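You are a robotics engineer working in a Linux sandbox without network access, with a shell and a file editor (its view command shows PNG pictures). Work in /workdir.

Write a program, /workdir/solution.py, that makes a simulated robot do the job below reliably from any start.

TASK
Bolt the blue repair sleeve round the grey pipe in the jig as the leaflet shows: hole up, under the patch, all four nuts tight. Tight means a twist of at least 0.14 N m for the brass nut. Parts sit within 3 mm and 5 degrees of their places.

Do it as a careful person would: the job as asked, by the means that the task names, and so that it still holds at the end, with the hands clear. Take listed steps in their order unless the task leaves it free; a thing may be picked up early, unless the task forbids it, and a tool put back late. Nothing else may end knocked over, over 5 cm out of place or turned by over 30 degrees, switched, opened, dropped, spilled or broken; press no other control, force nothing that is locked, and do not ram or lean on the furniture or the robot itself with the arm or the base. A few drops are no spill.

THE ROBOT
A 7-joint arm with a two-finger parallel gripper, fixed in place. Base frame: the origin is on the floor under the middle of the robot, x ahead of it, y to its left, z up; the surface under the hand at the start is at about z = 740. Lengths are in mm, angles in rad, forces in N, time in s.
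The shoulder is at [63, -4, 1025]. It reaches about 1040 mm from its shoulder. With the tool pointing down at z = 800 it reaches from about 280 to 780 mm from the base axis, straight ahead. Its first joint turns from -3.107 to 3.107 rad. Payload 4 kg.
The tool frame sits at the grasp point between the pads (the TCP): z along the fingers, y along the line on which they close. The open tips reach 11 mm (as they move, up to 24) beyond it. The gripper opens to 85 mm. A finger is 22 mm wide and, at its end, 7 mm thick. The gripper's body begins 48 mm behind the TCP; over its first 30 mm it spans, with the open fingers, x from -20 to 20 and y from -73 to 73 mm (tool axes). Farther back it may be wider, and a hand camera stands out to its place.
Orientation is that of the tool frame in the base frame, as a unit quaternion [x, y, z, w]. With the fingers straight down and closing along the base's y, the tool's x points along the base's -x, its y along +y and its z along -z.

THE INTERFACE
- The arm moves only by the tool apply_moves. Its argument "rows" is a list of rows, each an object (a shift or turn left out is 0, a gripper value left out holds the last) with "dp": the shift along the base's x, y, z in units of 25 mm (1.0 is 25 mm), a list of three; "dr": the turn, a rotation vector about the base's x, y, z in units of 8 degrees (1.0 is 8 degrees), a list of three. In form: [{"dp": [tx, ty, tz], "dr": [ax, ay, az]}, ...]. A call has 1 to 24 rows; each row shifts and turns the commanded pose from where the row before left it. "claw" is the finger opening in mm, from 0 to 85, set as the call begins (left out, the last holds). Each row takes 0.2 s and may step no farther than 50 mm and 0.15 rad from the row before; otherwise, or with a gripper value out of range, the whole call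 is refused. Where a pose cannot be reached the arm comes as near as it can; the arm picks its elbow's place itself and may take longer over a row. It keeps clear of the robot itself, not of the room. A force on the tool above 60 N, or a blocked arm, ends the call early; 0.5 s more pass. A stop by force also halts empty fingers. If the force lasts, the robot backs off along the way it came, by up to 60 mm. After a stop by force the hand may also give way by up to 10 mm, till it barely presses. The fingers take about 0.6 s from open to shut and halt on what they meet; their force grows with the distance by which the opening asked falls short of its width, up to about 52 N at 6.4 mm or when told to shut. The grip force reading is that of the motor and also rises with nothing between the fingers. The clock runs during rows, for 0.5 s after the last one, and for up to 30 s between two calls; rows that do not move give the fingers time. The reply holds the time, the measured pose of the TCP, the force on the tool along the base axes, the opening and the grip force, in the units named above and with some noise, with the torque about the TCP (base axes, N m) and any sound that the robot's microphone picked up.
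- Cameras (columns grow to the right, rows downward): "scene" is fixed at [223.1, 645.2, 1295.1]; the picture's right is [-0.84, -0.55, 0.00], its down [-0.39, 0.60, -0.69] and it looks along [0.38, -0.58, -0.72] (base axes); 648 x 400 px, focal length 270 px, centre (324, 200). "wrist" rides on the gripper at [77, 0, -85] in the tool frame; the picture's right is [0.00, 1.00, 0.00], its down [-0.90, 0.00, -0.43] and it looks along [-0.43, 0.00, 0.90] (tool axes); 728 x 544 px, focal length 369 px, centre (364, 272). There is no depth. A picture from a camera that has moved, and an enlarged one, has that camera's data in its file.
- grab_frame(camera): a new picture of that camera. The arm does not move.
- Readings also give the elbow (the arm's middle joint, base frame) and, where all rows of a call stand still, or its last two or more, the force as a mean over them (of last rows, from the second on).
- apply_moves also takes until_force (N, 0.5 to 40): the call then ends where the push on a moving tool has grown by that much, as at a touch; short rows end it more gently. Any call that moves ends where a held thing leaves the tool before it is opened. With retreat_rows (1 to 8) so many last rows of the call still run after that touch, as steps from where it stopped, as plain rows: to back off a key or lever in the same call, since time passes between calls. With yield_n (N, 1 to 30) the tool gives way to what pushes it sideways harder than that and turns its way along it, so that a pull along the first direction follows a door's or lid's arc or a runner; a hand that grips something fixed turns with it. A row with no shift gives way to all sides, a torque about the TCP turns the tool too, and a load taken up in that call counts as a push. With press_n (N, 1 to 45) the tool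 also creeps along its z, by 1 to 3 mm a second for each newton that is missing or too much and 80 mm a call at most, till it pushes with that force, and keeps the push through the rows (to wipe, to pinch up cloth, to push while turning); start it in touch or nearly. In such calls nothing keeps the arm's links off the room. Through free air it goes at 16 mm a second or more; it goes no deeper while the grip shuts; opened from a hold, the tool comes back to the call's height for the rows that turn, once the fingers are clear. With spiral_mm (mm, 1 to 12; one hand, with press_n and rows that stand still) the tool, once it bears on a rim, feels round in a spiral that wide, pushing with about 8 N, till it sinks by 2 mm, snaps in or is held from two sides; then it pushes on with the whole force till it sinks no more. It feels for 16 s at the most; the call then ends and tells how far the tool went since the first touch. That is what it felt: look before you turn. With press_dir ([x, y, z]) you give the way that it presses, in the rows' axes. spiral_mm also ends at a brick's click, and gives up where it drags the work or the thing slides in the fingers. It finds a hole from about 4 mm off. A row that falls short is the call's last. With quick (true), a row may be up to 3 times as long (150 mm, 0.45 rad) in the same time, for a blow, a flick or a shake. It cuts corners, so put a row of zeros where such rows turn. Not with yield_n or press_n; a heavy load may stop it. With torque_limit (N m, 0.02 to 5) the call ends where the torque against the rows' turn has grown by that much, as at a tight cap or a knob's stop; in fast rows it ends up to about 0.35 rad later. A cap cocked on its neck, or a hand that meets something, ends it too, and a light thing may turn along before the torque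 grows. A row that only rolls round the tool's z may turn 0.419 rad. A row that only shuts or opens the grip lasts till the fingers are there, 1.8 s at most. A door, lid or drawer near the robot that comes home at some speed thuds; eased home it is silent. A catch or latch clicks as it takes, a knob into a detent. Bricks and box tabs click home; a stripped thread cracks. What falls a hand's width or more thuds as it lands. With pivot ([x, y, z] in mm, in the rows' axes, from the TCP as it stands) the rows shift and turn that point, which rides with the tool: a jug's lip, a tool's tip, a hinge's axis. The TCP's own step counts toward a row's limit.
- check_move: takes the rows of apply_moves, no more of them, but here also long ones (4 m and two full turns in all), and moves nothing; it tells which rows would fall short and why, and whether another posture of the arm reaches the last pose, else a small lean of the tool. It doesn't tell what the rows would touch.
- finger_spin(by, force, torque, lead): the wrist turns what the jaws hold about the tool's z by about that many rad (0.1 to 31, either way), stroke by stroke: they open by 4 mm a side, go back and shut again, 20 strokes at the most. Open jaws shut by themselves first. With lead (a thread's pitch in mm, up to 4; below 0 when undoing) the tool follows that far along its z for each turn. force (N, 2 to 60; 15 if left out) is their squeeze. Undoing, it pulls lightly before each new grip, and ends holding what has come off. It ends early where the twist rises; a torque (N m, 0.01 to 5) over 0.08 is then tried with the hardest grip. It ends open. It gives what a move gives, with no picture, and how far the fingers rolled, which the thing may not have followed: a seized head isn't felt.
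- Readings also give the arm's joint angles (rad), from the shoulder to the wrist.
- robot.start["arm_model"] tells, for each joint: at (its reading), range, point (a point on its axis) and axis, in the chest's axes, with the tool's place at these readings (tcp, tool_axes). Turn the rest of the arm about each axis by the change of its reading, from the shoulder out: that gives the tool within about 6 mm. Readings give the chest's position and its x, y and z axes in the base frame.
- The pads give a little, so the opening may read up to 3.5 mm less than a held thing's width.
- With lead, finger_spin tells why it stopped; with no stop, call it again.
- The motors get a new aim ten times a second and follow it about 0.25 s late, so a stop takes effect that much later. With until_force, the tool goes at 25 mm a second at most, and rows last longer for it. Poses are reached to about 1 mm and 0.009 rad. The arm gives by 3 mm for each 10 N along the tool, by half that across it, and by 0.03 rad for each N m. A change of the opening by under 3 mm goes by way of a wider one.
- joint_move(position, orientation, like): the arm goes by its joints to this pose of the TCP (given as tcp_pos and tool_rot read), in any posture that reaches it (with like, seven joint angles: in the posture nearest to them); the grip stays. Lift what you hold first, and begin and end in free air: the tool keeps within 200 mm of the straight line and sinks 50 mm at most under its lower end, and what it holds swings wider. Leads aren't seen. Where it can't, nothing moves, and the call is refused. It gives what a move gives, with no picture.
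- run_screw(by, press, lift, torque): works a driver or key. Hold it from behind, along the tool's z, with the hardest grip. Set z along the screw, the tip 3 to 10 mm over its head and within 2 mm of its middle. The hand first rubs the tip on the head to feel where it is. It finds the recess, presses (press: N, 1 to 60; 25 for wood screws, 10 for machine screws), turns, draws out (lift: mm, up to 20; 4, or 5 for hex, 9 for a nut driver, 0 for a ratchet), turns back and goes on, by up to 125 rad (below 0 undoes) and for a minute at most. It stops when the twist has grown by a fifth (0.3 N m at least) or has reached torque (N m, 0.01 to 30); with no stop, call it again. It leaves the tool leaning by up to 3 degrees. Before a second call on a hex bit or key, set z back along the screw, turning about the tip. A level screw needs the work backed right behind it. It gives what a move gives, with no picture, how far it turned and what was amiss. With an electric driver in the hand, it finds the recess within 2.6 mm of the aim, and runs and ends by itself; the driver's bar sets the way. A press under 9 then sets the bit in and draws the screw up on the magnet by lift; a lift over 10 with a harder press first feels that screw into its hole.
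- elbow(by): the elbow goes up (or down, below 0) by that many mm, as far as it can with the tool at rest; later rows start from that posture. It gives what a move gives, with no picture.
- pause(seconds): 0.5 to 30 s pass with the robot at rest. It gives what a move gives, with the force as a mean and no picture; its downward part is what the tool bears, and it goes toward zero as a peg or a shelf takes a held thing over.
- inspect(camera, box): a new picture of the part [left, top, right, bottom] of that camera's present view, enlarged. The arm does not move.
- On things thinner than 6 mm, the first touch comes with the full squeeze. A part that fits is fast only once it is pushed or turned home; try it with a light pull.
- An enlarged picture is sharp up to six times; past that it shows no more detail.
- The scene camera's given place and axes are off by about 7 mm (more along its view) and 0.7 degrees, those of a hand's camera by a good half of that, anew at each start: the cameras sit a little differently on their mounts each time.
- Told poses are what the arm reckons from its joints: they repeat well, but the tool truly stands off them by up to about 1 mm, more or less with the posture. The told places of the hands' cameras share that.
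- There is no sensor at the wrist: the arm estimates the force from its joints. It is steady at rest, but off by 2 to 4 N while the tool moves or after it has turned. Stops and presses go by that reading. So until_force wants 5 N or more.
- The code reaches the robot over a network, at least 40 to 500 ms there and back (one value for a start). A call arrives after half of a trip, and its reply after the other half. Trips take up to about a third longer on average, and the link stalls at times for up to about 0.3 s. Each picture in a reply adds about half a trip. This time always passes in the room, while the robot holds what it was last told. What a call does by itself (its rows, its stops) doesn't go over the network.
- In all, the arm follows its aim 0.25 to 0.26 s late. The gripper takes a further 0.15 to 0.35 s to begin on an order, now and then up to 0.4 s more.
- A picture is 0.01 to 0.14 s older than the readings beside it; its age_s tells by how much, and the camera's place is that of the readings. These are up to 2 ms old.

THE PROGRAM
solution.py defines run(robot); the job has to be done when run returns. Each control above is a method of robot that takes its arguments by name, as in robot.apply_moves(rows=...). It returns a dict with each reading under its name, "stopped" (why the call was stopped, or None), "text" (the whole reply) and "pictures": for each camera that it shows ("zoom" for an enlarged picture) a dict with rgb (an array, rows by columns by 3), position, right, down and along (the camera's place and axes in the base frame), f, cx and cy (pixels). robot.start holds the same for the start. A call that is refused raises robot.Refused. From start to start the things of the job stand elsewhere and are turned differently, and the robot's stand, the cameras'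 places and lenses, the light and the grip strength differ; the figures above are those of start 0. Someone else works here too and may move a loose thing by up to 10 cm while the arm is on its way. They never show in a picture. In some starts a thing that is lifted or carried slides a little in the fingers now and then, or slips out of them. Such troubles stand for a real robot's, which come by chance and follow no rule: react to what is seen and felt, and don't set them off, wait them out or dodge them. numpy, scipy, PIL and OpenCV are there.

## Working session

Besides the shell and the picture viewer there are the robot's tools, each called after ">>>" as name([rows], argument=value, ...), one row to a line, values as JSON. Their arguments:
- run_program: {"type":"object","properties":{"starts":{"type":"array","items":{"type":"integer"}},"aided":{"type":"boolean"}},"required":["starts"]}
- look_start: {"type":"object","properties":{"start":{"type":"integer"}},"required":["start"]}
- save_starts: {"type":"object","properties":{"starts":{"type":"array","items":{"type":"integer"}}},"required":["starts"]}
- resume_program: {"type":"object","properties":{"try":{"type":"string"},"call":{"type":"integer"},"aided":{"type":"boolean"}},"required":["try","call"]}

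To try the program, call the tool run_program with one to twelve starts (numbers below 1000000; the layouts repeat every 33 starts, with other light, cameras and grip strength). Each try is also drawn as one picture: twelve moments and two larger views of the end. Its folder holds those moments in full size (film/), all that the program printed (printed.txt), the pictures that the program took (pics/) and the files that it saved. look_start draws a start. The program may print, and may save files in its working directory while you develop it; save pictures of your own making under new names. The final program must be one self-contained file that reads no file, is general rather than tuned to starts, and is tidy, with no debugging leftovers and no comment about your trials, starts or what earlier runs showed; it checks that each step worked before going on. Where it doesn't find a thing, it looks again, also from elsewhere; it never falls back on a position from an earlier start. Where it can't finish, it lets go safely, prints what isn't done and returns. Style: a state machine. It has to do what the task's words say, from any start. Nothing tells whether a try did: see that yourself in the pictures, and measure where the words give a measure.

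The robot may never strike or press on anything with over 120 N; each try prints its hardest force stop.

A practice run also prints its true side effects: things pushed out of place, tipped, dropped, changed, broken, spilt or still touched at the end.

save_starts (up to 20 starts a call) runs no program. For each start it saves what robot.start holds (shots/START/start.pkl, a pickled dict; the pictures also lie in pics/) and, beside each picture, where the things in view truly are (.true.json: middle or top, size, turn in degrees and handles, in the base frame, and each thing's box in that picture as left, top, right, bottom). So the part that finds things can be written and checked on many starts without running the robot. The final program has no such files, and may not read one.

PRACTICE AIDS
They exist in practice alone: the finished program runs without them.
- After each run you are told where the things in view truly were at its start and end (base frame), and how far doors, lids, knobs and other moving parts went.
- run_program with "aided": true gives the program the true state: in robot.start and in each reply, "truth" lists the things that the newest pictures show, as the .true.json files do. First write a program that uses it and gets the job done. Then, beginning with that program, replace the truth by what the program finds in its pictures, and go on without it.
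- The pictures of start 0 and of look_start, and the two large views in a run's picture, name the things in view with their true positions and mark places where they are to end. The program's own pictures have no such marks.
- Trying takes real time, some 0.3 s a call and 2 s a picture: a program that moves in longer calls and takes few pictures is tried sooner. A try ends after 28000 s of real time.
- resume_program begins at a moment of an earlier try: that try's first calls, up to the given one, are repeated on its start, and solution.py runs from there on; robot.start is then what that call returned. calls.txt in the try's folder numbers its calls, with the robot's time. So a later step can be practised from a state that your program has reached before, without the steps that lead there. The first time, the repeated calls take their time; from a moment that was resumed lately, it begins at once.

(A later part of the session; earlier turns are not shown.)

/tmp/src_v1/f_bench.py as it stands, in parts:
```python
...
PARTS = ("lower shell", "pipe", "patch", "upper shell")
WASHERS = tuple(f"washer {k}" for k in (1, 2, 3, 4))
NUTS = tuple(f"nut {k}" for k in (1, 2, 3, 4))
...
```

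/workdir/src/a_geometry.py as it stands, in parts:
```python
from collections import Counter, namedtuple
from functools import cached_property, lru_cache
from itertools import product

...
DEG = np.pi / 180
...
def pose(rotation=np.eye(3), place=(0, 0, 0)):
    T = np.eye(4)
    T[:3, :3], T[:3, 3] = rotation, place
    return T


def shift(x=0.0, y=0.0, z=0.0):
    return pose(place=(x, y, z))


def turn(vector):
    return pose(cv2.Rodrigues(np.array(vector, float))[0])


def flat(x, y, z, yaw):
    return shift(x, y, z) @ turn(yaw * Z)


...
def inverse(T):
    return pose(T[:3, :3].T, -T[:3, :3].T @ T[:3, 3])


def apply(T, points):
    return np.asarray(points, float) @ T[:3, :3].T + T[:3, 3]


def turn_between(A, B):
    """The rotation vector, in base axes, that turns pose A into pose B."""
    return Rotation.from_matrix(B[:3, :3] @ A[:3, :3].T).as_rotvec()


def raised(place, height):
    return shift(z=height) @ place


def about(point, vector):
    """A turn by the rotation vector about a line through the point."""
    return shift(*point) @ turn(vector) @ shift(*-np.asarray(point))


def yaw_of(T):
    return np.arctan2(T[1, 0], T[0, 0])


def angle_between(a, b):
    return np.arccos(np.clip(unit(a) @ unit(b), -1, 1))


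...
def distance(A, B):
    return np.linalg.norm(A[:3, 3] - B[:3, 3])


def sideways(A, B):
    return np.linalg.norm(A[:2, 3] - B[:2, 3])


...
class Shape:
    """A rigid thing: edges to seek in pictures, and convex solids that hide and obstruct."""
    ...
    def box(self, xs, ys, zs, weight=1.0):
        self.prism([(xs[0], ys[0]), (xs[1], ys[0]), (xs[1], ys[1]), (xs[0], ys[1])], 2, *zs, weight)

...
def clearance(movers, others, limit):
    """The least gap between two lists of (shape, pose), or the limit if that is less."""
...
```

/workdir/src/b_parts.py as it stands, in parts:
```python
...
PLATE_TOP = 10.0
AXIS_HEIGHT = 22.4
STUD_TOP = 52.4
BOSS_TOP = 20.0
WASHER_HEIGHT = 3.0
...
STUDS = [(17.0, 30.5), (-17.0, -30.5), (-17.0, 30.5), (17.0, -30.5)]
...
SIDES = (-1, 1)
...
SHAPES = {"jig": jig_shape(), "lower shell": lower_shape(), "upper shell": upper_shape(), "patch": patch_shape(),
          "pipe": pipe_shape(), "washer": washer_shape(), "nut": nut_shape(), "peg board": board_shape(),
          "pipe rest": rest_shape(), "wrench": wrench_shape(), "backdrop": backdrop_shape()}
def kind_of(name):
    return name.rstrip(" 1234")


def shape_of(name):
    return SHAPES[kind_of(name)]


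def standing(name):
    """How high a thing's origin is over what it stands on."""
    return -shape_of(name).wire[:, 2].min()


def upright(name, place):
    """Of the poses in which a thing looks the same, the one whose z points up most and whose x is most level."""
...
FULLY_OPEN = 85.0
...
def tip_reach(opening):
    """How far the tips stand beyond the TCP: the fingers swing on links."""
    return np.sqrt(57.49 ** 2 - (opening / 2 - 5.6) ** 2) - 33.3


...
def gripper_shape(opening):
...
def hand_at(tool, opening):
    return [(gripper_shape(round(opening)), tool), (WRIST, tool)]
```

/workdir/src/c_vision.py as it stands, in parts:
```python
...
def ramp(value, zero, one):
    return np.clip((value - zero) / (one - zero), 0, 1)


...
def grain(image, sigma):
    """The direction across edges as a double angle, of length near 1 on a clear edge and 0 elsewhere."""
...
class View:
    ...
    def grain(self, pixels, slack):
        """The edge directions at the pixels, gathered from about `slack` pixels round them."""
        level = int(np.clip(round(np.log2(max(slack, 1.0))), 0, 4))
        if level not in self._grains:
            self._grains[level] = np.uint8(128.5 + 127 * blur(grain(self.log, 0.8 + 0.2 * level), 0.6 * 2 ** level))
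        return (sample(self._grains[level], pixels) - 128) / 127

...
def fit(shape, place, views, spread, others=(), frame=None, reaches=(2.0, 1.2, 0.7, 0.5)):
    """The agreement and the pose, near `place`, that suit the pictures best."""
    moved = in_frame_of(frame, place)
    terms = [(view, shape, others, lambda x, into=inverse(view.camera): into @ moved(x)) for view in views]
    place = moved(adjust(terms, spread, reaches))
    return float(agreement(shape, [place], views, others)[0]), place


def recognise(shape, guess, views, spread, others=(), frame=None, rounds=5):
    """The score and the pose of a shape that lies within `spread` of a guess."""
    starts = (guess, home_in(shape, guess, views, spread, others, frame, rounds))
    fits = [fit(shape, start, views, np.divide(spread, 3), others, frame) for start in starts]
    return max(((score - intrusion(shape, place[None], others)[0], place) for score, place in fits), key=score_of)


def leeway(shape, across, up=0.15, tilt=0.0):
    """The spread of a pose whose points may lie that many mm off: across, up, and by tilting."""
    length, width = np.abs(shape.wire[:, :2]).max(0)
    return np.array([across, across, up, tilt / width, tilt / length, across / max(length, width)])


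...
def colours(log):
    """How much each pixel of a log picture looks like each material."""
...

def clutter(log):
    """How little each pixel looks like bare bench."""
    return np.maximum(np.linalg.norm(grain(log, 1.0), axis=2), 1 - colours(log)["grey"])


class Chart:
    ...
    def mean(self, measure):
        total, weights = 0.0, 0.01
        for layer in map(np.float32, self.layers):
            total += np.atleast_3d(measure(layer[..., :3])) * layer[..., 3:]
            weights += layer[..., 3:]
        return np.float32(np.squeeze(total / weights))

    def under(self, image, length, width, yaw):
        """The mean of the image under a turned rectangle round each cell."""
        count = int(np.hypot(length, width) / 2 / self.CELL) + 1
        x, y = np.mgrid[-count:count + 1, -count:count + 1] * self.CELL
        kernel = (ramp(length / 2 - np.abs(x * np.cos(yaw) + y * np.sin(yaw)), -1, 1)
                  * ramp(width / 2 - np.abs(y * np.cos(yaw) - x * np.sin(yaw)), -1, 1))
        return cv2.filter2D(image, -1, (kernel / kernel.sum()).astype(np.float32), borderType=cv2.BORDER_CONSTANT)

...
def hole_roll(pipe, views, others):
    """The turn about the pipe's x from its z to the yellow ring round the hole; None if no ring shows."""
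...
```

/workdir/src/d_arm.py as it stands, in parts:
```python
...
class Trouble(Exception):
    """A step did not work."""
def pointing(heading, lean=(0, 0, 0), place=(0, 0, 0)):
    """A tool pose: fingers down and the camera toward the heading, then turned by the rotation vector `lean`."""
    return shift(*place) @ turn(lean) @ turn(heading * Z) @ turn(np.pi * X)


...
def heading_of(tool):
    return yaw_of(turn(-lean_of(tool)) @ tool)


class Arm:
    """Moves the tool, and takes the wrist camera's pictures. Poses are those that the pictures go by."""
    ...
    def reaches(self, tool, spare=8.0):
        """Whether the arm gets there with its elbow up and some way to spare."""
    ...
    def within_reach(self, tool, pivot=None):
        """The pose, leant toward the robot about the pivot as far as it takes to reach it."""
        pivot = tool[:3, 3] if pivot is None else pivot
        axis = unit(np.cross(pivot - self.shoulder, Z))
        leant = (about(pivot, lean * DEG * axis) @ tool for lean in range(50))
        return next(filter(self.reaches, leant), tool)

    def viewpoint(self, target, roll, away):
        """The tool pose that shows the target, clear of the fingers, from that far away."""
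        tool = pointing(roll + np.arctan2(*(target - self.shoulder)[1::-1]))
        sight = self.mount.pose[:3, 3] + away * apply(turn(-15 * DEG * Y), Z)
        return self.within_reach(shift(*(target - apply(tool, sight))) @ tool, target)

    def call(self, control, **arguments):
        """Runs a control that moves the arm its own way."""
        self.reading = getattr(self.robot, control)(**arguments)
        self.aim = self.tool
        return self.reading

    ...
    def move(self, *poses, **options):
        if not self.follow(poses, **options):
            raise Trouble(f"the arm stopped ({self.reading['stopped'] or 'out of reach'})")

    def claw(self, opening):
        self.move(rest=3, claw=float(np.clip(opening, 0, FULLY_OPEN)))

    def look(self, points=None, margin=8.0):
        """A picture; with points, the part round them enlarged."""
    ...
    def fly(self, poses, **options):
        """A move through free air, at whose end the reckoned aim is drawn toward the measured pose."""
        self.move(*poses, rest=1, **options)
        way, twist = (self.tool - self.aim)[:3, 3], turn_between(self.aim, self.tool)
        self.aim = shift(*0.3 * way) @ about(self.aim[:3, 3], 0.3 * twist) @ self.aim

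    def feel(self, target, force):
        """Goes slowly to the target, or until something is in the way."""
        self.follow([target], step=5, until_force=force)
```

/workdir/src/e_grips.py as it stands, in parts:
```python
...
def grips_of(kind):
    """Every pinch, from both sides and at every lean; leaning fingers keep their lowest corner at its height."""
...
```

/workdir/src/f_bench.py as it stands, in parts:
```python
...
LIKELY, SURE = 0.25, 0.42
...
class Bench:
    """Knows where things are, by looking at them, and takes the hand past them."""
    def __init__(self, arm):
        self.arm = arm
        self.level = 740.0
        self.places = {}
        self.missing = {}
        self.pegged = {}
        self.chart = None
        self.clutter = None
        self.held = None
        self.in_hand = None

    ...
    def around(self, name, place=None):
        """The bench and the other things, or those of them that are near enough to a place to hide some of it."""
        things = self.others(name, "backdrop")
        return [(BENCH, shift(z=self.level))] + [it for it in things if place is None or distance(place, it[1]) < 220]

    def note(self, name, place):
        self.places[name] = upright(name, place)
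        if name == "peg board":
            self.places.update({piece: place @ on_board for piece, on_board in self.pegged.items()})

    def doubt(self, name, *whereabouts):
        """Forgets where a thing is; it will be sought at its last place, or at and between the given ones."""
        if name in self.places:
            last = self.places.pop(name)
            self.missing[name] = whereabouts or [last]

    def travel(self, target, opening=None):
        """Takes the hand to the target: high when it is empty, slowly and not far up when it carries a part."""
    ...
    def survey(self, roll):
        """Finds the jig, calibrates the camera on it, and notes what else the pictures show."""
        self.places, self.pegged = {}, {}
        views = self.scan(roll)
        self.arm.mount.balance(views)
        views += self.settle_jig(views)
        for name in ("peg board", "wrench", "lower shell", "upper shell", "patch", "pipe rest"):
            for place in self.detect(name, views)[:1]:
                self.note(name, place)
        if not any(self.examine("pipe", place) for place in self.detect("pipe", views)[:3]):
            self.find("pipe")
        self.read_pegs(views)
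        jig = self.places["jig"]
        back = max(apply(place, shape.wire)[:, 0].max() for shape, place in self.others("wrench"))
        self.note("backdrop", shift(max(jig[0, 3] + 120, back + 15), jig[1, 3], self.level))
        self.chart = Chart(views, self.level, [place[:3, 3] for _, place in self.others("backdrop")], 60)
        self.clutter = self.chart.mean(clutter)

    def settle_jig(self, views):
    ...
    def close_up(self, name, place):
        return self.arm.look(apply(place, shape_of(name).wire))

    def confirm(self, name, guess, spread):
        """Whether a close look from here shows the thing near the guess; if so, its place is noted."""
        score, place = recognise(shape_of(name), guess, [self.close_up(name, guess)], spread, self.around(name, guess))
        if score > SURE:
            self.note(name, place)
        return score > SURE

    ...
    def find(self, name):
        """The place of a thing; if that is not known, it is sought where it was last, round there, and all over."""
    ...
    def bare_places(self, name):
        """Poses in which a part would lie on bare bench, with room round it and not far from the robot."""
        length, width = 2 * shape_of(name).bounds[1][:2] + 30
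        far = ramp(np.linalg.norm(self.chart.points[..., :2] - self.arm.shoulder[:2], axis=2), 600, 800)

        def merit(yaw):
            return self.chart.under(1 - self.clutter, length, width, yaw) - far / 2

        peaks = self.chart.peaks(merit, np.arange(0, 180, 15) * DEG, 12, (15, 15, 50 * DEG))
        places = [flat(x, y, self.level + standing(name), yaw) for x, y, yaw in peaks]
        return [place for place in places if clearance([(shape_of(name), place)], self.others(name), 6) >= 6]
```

```bash
cd /workdir; python3 - <<'EOF'
p='/workdir/src/c_vision.py'; s=open(p).read()
s=s.replace('''def clutter(log):
    """How little each pixel looks like bare bench."""
    return np.maximum(np.linalg.norm(grain(log, 1.0), axis=2), 1 - colours(log)["grey"])
''','''def bareness(log):
    """How much each pixel looks like bare bench."""
    return np.minimum(1 - np.linalg.norm(grain(log, 1.0), axis=2), colours(log)["grey"])
''')
open(p,'w').write(s)
p='/workdir/src/f_bench.py'; s=open(p).read()
s=s.replace("        self.clutter = None\n","").replace("        self.clutter = self.chart.mean(clutter)\n","")
s=s.replace('''        far = ramp(np.linalg''','''        bare = self.chart.mean(bareness)
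        far = ramp(np.linalg''').replace("under(1 - self.clutter,","under(bare,")
s=s.replace('''        self.places[name] = upright(name, place)
''','''        self.places[name] = upright(name, place)
        self.missing.pop(name, None)
''')
open(p,'w').write(s)
EOF
cat > src/g_hand.py <<'EOF'


# ---------------------------------------------------------------- picking and placing

APPROACH = 55.0

# How far over its seat a part is clear of all that stands round it.
RISE = {"lower shell": 12, "pipe": 18, "patch": 31, "upper shell": 35, "washer": 14, "nut": 5}


class Hand:
    """Takes parts and puts them down."""

    def __init__(self, bench):
        self.bench, self.arm = bench, bench.arm
        self.grip = None
        self.origin = None
        self.blocked = []

    @property
    def gripping(self):
        return self.arm.reading["gripper_force"] > 6

    def room(self, tool, opening, others):
        """The room that the hand has at a pose and on its way to it, up to 3 mm; below 0 if it cannot be there."""
        if not (self.arm.reaches(tool) and self.arm.reaches(raised(tool, 20), 5)):
            return -1.0
        room = 3.0 if apply(tool, gripper_shape(round(opening)).wire)[:, 2].min() > self.bench.level else -1.0
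        way = [(tool @ shift(z=-back), opening) for back in (0, 15, 35)]
        way += [(raised(tool @ shift(z=-APPROACH), up), min(opening + 20, FULLY_OPEN)) for up in (0, 45)]
        for stage in way:
            if room > 0:
                room = clearance(hand_at(*stage), others, room)
        return room

    def plan(self, name, goals, grips):
        """The best of the grips on a part, and the one of goals(grip) to take it to; None if no grip will do."""
        arm, place, others = self.arm, self.bench.places[name], self.bench.others(name)
        roll, rooms, options = arm.roll(arm.aim), {}, []

        def room(tool, opening):
            key = (*tool.round(2).flat, opening)
            if key not in rooms:
                rooms[key] = self.room(tool, opening, others)
            return rooms[key]

        for grip in grips:
            tool = place @ grip.hold
            failed = sum(distance(tool, bad) < 14 and abs(tool[:3, 1] @ bad[:3, 1]) > 0.95 for bad in self.blocked)
            cost = grip.cost + abs(arm.roll(tool) - roll) + 30 * failed
            options += [(cost + extra, needed, grip, tool) for needed, extra in ((3.0, 0), (1.5, 10), (0.4, 30))]
        for _, needed, grip, tool in sorted(options, key=score_of):
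            if room(tool, grip.opening) >= needed and self.room(tool, grip.opening, [(shape_of(name), place)]) > 0.4:
                for goal in sorted(goals(grip), key=lambda goal: abs(arm.roll(goal @ grip.hold) - arm.roll(tool))):
                    if room(raised(goal, max(grip.drop, 0)) @ grip.hold, grip.opening) > 0.2:
                        return grip, goal
        return None

    def reach_for(self, name, planner):
        """Brings the open fingers round a part, by a plan that is made anew after each look; gives the goal."""
        arm, bench = self.arm, self.bench
        seen = False
        for _ in range(8):
            place, plan = bench.find(name), planner()
            if plan is None:
                raise Trouble(f"no grip on the {name} is free")
            self.grip, goal = plan
            tool = place @ self.grip.hold
            above = arm.within_reach(tool @ shift(z=-APPROACH))
            if seen and distance(arm.aim, above) < 15 and np.linalg.norm(turn_between(arm.aim, above)) < 0.3:
                arm.fly([above, arm.within_reach(tool @ shift(z=10 - APPROACH))], claw=self.grip.opening)
                arm.feel(raised(tool, -self.grip.press), 10)
                if distance(arm.tool, tool) > 2.5 + self.grip.press / 2:
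                    self.blocked.append(tool)
                    raise Trouble(f"the fingers met something on their way to the {name}")
                return goal
            bench.travel(above, min(self.grip.opening + 20, FULLY_OPEN))
            seen = bench.confirm(name, place, leeway(shape_of(name), 4))
            if not seen:
                bench.doubt(name)
        raise Trouble(f"the {name} is not where it was seen")

    def check_hold(self):
        """Looks how the part sits in the fingers, as it may have slid; gives its pose."""
        bench, name = self.bench, self.bench.held
        if not self.gripping:
            raise Trouble(f"the {name} has left the fingers")
        shape, view = shape_of(name), bench.close_up(name, self.arm.tool @ bench.in_hand)
        guess, tips = view.hand @ bench.in_hand, view.hand @ shift(z=tip_reach(self.arm.opening) - 4)
        others = bench.around(name, guess)
        score, place = fit(shape, guess, [view], (1, 1, 0.05, 0.003, 0.003, 0.02), others, tips)
        for spread in ((3, 1, 3, 0.02, 0.1, 0.05), (10, 1, 8, 0.02, 0.4, 0.05)):
            slid = recognise(shape, guess, [view], spread, others, tips, rounds=7)
            if slid[0] > score + 0.08:
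                score, place = slid
        if score < SURE:
            raise Trouble(f"the {name} does not sit well in the fingers")
        bench.in_hand = inverse(view.hand) @ place
        return place

    def take(self, name):
        arm, bench = self.arm, self.bench
        arm.claw(self.grip.width - 8)
        if not -4 < arm.opening - self.grip.width < 1.5:
            self.blocked.append(arm.tool)
            raise Trouble(f"the fingers did not close on the {name}")
        self.origin = bench.places[name]
        bench.held, bench.in_hand = name, inverse(arm.tool) @ self.origin
        bench.pegged.pop(name, None)
        self.check_hold()

    def tool_for(self, place, height):
        """The tool pose that holds the part that high over a place."""
        return raised(place, height) @ inverse(self.bench.in_hand)

    def carry(self, goal):
        """Brings the held part over the goal, and gives how high; one that is only to be turned stays low."""
        arm, part = self.arm, self.arm.aim @ self.bench.in_hand
        if distance(part, goal) < 4:
            twist = turn_between(goal, part)
            shares = np.linspace(1, 0, 2 + int(np.linalg.norm(twist) / 0.13))
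            arm.fly([self.tool_for(about(goal[:3, 3], share * twist) @ goal, 10) for share in shares], step=8)
            return 9
        height = max(RISE[kind_of(self.bench.held)], self.grip.drop + 5)
        arm.move(raised(arm.aim, 16), step=8)
        self.bench.travel(arm.within_reach(self.tool_for(goal, height + 8)))
        return height

    def put(self, goal):
        """Carries the held part to the goal and lowers it; if it catches, tries again a little to each side."""
        arm, name = self.arm, self.bench.held
        height = self.carry(goal)
        for aside in ((0, 0), (0, 0), (1.3, 0), (-1.3, 0), (0, 1.3), (0, -1.3)):
            self.check_hold()
            arm.move(arm.within_reach(self.tool_for(goal @ shift(*aside), height)), step=6)
            arm.feel(self.tool_for(goal @ shift(*aside), self.grip.drop), 8)
            part = self.check_hold()
            over = part[2, 3] - goal[2, 3]
            if sideways(part, goal) < (1.4 if name in NUTS else 2.5) and over < 2 + max(self.grip.drop, 0):
                return
            arm.fly([raised(arm.aim, max(height - over, 5))], step=8)
        raise Trouble(f"the {name} does not go down into its place")

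    def let_go(self):
        """Opens the fingers and backs them out."""
        arm, bench = self.arm, self.bench
        if bench.held:
            bench.note(bench.held, arm.tool @ bench.in_hand)
        bench.held = None
        if self.gripping:
            arm.claw(max(arm.opening + 4.5, self.grip.opening))
        if arm.aim[2, 3] < bench.level + 150:
            arm.fly([arm.within_reach(arm.aim @ shift(z=-back)) for back in (20, APPROACH)], step=15)

    def release(self, goal):
        """Lets the part go and sees that it stays at the goal."""
        name = self.bench.held
        self.let_go()
        if not self.bench.confirm(name, goal, leeway(shape_of(name), 3, 0.3, 1.5 if name == "patch" else 0.2)):
            raise Trouble(f"the {name} is not where it was put")

    def transfer(self, name, planner):
        goal = self.reach_for(name, planner)
        self.take(name)
        self.put(goal)
        self.release(goal)

    def empty(self):
        """After trouble: sets down what the fingers still hold, where it came from or else where it is."""
        arm, bench, name = self.arm, self.bench, self.bench.held
        origin, self.origin = self.origin, None
        if name and not self.gripping:
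            bench.doubt(name, bench.places[name], arm.tool)
            bench.held = None
        elif name and origin is not None:
            if sideways(arm.tool @ bench.in_hand, origin) > 4:
                self.carry(raised(origin, 10))
            arm.feel(raised(arm.aim, origin[2, 3] - (arm.aim @ bench.in_hand)[2, 3] - 2), 8)
        elif name:
            arm.feel(raised(arm.aim, bench.level - arm.aim[2, 3]), 8)
        self.let_go()
EOF
cat > src/h_job.py <<'EOF'


# ---------------------------------------------------------------- the job

PITCH = 1.25
THREAD = STUD_TOP - AXIS_HEIGHT - BOSS_TOP - WASHER_HEIGHT
TORQUE = 0.25
TRIES = 6


def turned(place, step):
    """The pose turned about its z by every multiple of `step` degrees."""
    return [place @ turn(yaw * DEG * Z) for yaw in range(0, 360, step)]


class Job:
    """The state machine: each state is a method that does one step, checks it and gives the next state."""

    def __init__(self, robot):
        self.arm = Arm(robot)
        self.bench = Bench(self.arm)
        self.hand = Hand(self.bench)
        self.mishaps = (Trouble, robot.Refused)
        self.troubles = Counter()
        self.untried = list(NUTS)

    def run(self):
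        state = self.survey
        while state:
            try:
                state = state()
            except self.mishaps as trouble:
                print(f"{state.__name__}: {trouble}")
                self.troubles[self.at_work()] += 1
                state = self.recover if self.troubles[self.at_work()] < TRIES else self.give_up

    # ---- what is done and what is left

    def seat(self, name):
        """The pose of a part in the finished sleeve."""
        if name == "lower shell":
            return self.bench.places["jig"] @ shift(z=PLATE_TOP)
        lower = self.bench.places["lower shell"]
        axis = flat(*lower[:2, 3], self.bench.level + PLATE_TOP + AXIS_HEIGHT, yaw_of(lower))
        if name in PARTS:
            return axis
        return axis @ shift(*STUDS[int(name[-1]) - 1], BOSS_TOP + WASHER_HEIGHT * (name in NUTS) + standing(name))

    def seated(self, name):
        if name not in self.bench.places:
            return False
        off = inverse(self.seat(name)) @ self.bench.places[name]
        askew = max(angle_between(off[:3, 2], Z), abs(off[1, 0])) if name in PARTS else 0
        return np.linalg.norm(off[:3, 3]) < 2.5 and askew < 3 * DEG

    def left(self):
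        """The parts that are still to be fitted, in their order."""
        return list(dropwhile(self.seated, PARTS + WASHERS + NUTS))

    def at_work(self):
        return (*self.left(), *self.untried, None)[0]

    # ---- plans

    def plan(self, name, place, grips, step):
        """A plan that takes a part to a place, turned by any multiple of `step` degrees."""
        def goals(grip):
            roll = np.arctan2(-grip.hold[1, 2], -grip.hold[2, 2]) if name == "pipe" else 0
            return [goal @ turn(roll * X) for goal in turned(place, step)]

        return self.hand.plan(name, goals, grips)

    def seating(self, name):
        grips = [grip for grip in grips_of(kind_of(name)) if grip.drop <= 3]
        return self.plan(name, self.seat(name), grips, 180 if name in PARTS else 15)

    def parking(self, name):
        """A plan that puts a part aside: out of the way, or where it can be gripped anew."""
        bench = self.bench
        places = bench.bare_places(name)[:3]
        if name == "pipe" and "pipe rest" in bench.places:
            places = [bench.places["pipe rest"] @ shift(x, 0, REST_HEIGHT) for x in (-20, 20)] + places
        plans = (self.plan(name, place, grips_of(kind_of(name)), 180 if name in PARTS else 15) for place in places)
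        return next(filter(None, plans), None)

    def rolling(self, wanted):
        """A plan that rolls the seated pipe by as much of the wanted angle as one grip allows."""
        ends = [grip for grip in grips_of("pipe") if abs(grip.hold[0, 2]) < 0.01
                and grip.hold[0, 3] * grip.hold[0, 0] < -40]
        for step in np.unique(np.minimum(abs(wanted), np.arange(80, 0, -10) * DEG))[::-1] * np.sign(wanted):
            grips = [grip._replace(cost=grip.cost + 30 * angle_between((turn(step * X) @ grip.hold)[:3, 2], -Z))
                     for grip in ends]
            plan = self.hand.plan("pipe", lambda grip: [self.seat("pipe") @ turn(step * X)], grips)
            if plan:
                return plan
        return None

    def spinning(self, name, places):
        """A plan that holds a nut squarely at one of the places, with room for the hand to turn to and fro."""
        def goals(grip):
            return [place for place in places
                    if all(self.hand.room(place @ grip.hold @ turn(s * 0.8 * Z), 21, others) > 0 for s in SIDES)]

        others = self.bench.others(name)
        grips = [grip for grip in grips_of("nut") if grip.drop < 0 and angle_between(grip.hold[:3, 2], -Z) < 7 * DEG]
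        return self.hand.plan(name, goals, grips)

    # ---- steps that several states share

    def install(self, name):
        """Puts a part in its seat, by way of a bare place if no one grip serves for both taking and seating it."""
        for _ in range(4):
            if self.seated(name):
                return
            self.hand.transfer(name, lambda: self.seating(name) or self.parking(name))
            if self.seated(name) and name not in PARTS[:2]:
                self.bench.confirm("lower shell", self.bench.places["lower shell"], leeway(SHAPES["lower shell"], 1))
        raise Trouble(f"the {name} is not in its seat")

    def start_nut(self, name):
        """Brings a nut onto its stud, unless it is there, and leaves the fingers round it."""
        bench, hand, top = self.bench, self.hand, raised(self.seat(name), THREAD)

        def on_stud():
            return sideways(bench.places[name], top) < 2.5 and bench.places[name][2, 3] < top[2, 3] + 1

        def planner():
            if on_stud():
                return self.spinning(name, [bench.places[name]])
            return self.spinning(name, turned(top, 15)) or self.parking(name)

        for _ in range(3):
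            goal = hand.reach_for(name, planner)
            if on_stud():
                return
            hand.take(name)
            hand.put(goal)
            if distance(goal, top) < 1:
                bench.note(name, goal)
                bench.held = None
                return
            hand.release(goal)
        raise Trouble(f"the {name} cannot be brought to its stud")

    def screw(self, name):
        """Turns a nut down until it is tight on its washer; gives how far it turned."""
        self.start_nut(name)
        arm, bench, seat = self.arm, self.bench, self.seat(name)
        rolled = 0.0
        for _ in range(6):
            reply = arm.call("finger_spin", by=31, force=20, lead=PITCH, torque=TORQUE)
            rolled += reply["fingers rolled"]
            height = max(bench.places[name][2, 3] - seat[2, 3] - PITCH * reply["fingers rolled"] / (2 * np.pi), 0)
            guess = flat(*raised(seat, height)[:3, 3], heading_of(arm.tool))
            if not bench.confirm(name, guess, (0.6, 0.6, 4, 0, 0, 0.55)):
                raise Trouble(f"the {name} is not on its stud")
            height = bench.places[name][2, 3] - seat[2, 3]
            if "twist" in (reply["stopped"] or ""):
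                if not self.seated(name):
                    raise Trouble(f"the {name} binds above its washer")
                self.hand.let_go()
                return rolled
            tips = apply(arm.aim, tip_reach(self.hand.grip.width) * Z)
            arm.move(shift(*(raised(seat, height - 2.5)[:3, 3] - tips)) @ arm.aim)
        raise Trouble(f"the {name} does not come tight")

    # ---- the states

    def survey(self):
        start = self.arm.viewpoint(np.array([490, 60, self.bench.level]), 70 * DEG, 380)
        self.arm.call("joint_move", position=start[:3, 3].tolist(), like=[0.1, 0.5, 0, 1.4, 0, 1.3, 1.2],
                      orientation=Rotation.from_matrix(start[:3, :3]).as_quat().tolist())
        self.bench.survey(70 + 15 * sum(self.troubles.values()))
        return self.clear_jig

    def clear_jig(self):
        """Puts aside the parts that lie on the jig before their turn; a stray patch would hide the hole."""
        bench, space = self.bench, Shape()
        space.box((-78, 78), (-45, 45), (PLATE_TOP, 80), 0)
        for name in reversed(PARTS):
            if name in bench.missing:
                bench.find(name)
        early = [name for k, name in enumerate(self.left()) if name in bench.places and (k or name == "patch")]
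        for name in sorted(set(early) & set(PARTS), key=lambda name: -bench.places[name][2, 3]):
            if clearance([(shape_of(name), bench.places[name])], [(space, bench.places["jig"])], 1) < 0:
                self.hand.transfer(name, lambda: self.parking(name))
        return self.lower_shell

    def lower_shell(self):
        self.install("lower shell")
        return self.pipe

    def pipe(self):
        self.install("pipe")
        return self.patch if self.seated("patch") else self.hole_up

    def hole_up(self):
        """Rolls the pipe, always the same way, until the ring round the hole shows, and then until it is on top."""
        arm, bench, seat = self.arm, self.bench, self.seat("pipe")
        ring = apply(seat, list(product((-14, 14), (-14, 14), (0, 14))))
        lookouts = [arm.within_reach(way @ pointing(0, place=(-53, 0, 75))) for way in turned(seat, 180)]
        for _ in range(10):
            bench.note("pipe", seat @ shift(apply(inverse(seat), bench.places["pipe"][:3, 3])[0]))
            bench.travel(min(lookouts, key=lambda tool: abs(arm.roll(tool) - arm.roll(arm.aim))), 60)
            roll = hole_roll(seat, [arm.look(ring)], bench.around("pipe", seat))
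            if roll is not None and abs(roll) < 2 * DEG:
                return self.patch if self.seated("pipe") else self.pipe
            wanted = np.pi * np.sign(seat[1, 0]) if roll is None else -roll
            self.hand.transfer("pipe", lambda: self.rolling(wanted))
        raise Trouble("the hole does not come up")

    def patch(self):
        self.install("patch")
        return self.upper_shell

    def upper_shell(self):
        self.install("upper shell")
        return self.washers

    def washers(self):
        for name in WASHERS:
            self.install(name)
        return self.nuts

    def nuts(self):
        for name in NUTS:
            if not self.seated(name):
                self.screw(name)
        return self.tighten

    def tighten(self):
        """Tries each nut again, crosswise, as tightening one may have eased another."""
        while self.untried:
            self.screw(self.untried[0])
            self.untried.pop(0)
        return self.finish

    def finish(self):
        self.bench.travel(self.arm.viewpoint(self.seat("pipe")[:3, 3], self.arm.roll(self.arm.aim), 330))
        print("The sleeve is bolted on.")

    def recover(self):
        """Empties the hand, and doubts the part at work and the loose one under it, which it may have knocked."""
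        name = self.at_work()
        self.hand.empty()
        if self.bench.chart is None:
            return self.survey
        if name in PARTS[1:] and not self.bench.missing.keys() & PARTS[PARTS.index(name) + 1:]:
            self.bench.doubt(PARTS[PARTS.index(name) - 1])
        self.bench.doubt(name)
        return self.clear_jig

    def give_up(self):
        for _ in range(3):
            with suppress(*self.mishaps):
                self.hand.empty()
                break
        print("Not done:", ", ".join([f"fitting the {name}" for name in self.left()]
                                     + [f"tightening the {name}" for name in self.untried]) or "moving the hand away")


def run(robot):
    Job(robot).run()
EOF
sed -i 's/^from itertools import product/from itertools import dropwhile, product/; s/^from functools import/from contextlib import suppress\nfrom functools import/' src/a_geometry.py; cat dev/t_plan.py
```

```text
from tools import *
# offline planning on the true layouts
J={0:(605,280),1:(555,230),2:(655,230),3:(705,280),4:(655,280),5:(705,230),6:(655,280),7:(655,380),8:(555,230),9:(555,330),10:(605,380),11:(555,180),12:(655,330),13:(605,280),14:(655,280),15:(655,330),18:(655,230),19:(655,230),20:(705,230)}
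class R: pass
def world(s):
    r=R(); r.start=pickle.load(open(f'/workdir/shots/{s}/start.pkl','rb')); job=Job(r); b=job.bench
    th={NAMES[t['name']]:t for f in glob.glob(f'/workdir/runs/00[56]_start{s}/s?.pkl') for t in pickle.load(open(f,'rb'))['truth'] if t['name'] in NAMES}
    b.places['jig']=flat(*J[s],740,np.pi/2)
    for n,t in th.items():
        if n!='leaflet': b.places[n]=flat(*t['centre'][:2],max(753.4,t['centre'][2]) if n=='pipe' else 740+FACES[n].origin,t['yaw']*DEG)
    for w,n,x in zip(WASHERS,NUTS,PEGS): b.pegged[w]=shift(x,20,PEG_SHOULDER); b.pegged[n]=flat(x,-20,PEG_SHOULDER,np.pi/2)
    b.note('peg board',b.places['peg board'])
    back=max(apply(place, shape.wire)[:, 0].max() for shape, place in b.others("wrench")); b.note('backdrop',shift(max(J[s][0]+120,back+15),J[s][1],740))
    job.arm.aim=pointing(1.5,place=(500,200,900))
    return job,b
if __name__=='__main__':
  for s in map(int,sys.argv[1:]):
    job,b=world(s); out=f'{s}'
    def show(n,f):
        global out
        t=time.time()
        try: p=f()
        except Trouble: p=None
        t=time.time()-t
        if p is None or p[0].cost>0 or t>1: out+=f' | {n} '+('NONE' if p is None else f'c{p[0].cost:.0f} w{p[0].width} lean{angle_between(p[0].hold[:3,2],-Z)/DEG:.0f}')+f' {t:.1f}s'
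        return p
    if s in (8,13,18,20): b.note('pipe',show('park',lambda:job.parking('pipe'))[1])
    for n in PARTS+WASHERS+NUTS:
        seat=job.seat(n); ways=both_ways if n in PARTS else any_way
        p=show(n,lambda:job.plan(n,[raised(seat,7*(n in NUTS))],ways))
        if p is None:
            p=show('park',lambda:job.parking(n))
            if p: b.note(n,p[1]); out+=f' at {p[1][:2,3]-J[s]}'; show(n,lambda:job.plan(n,[seat],ways))
        b.pegged.pop(n,None); b.note(n,seat)
    print(out,flush=True)
```

```bash
cd /workdir && ls && ls src dev && wc -l src/*.py && cat build.sh
```

```text
L.sh
build.sh
dev
mont.py
pics
runs
shots
solution.py
src
start0
tru.py
dev:
base0.py
data.py
geo.py
hooks.py
hooks2.py
m_all.py
m_fin.py
m_jig.py
o1.txt
o2.txt
short.py
show.py
sol.py
t1.py
t2.py
t_cal.py
t_det.py
t_pipe.py
t_plan.py
tools.py
x1.py
x2.py

src:
a_geometry.py
b_parts.py
c_vision.py
d_arm.py
e_grips.py
f_bench.py
g_hand.py
h_job.py
  215 src/a_geometry.py
  230 src/b_parts.py
  456 src/c_vision.py
  142 src/d_arm.py
   45 src/e_grips.py
  189 src/f_bench.py
  181 src/g_hand.py
  263 src/h_job.py
 1721 total
#!/bin/bash
# build.sh [dev files...]: dev/sol.py is always the plain concatenation; solution.py gets the dev files appended
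cd /workdir; cat src/[a-z]_*.py > dev/sol.py; cat dev/sol.py "$@" > solution.py; python3 -c "import ast;ast.parse(open('solution.py').read())"
```

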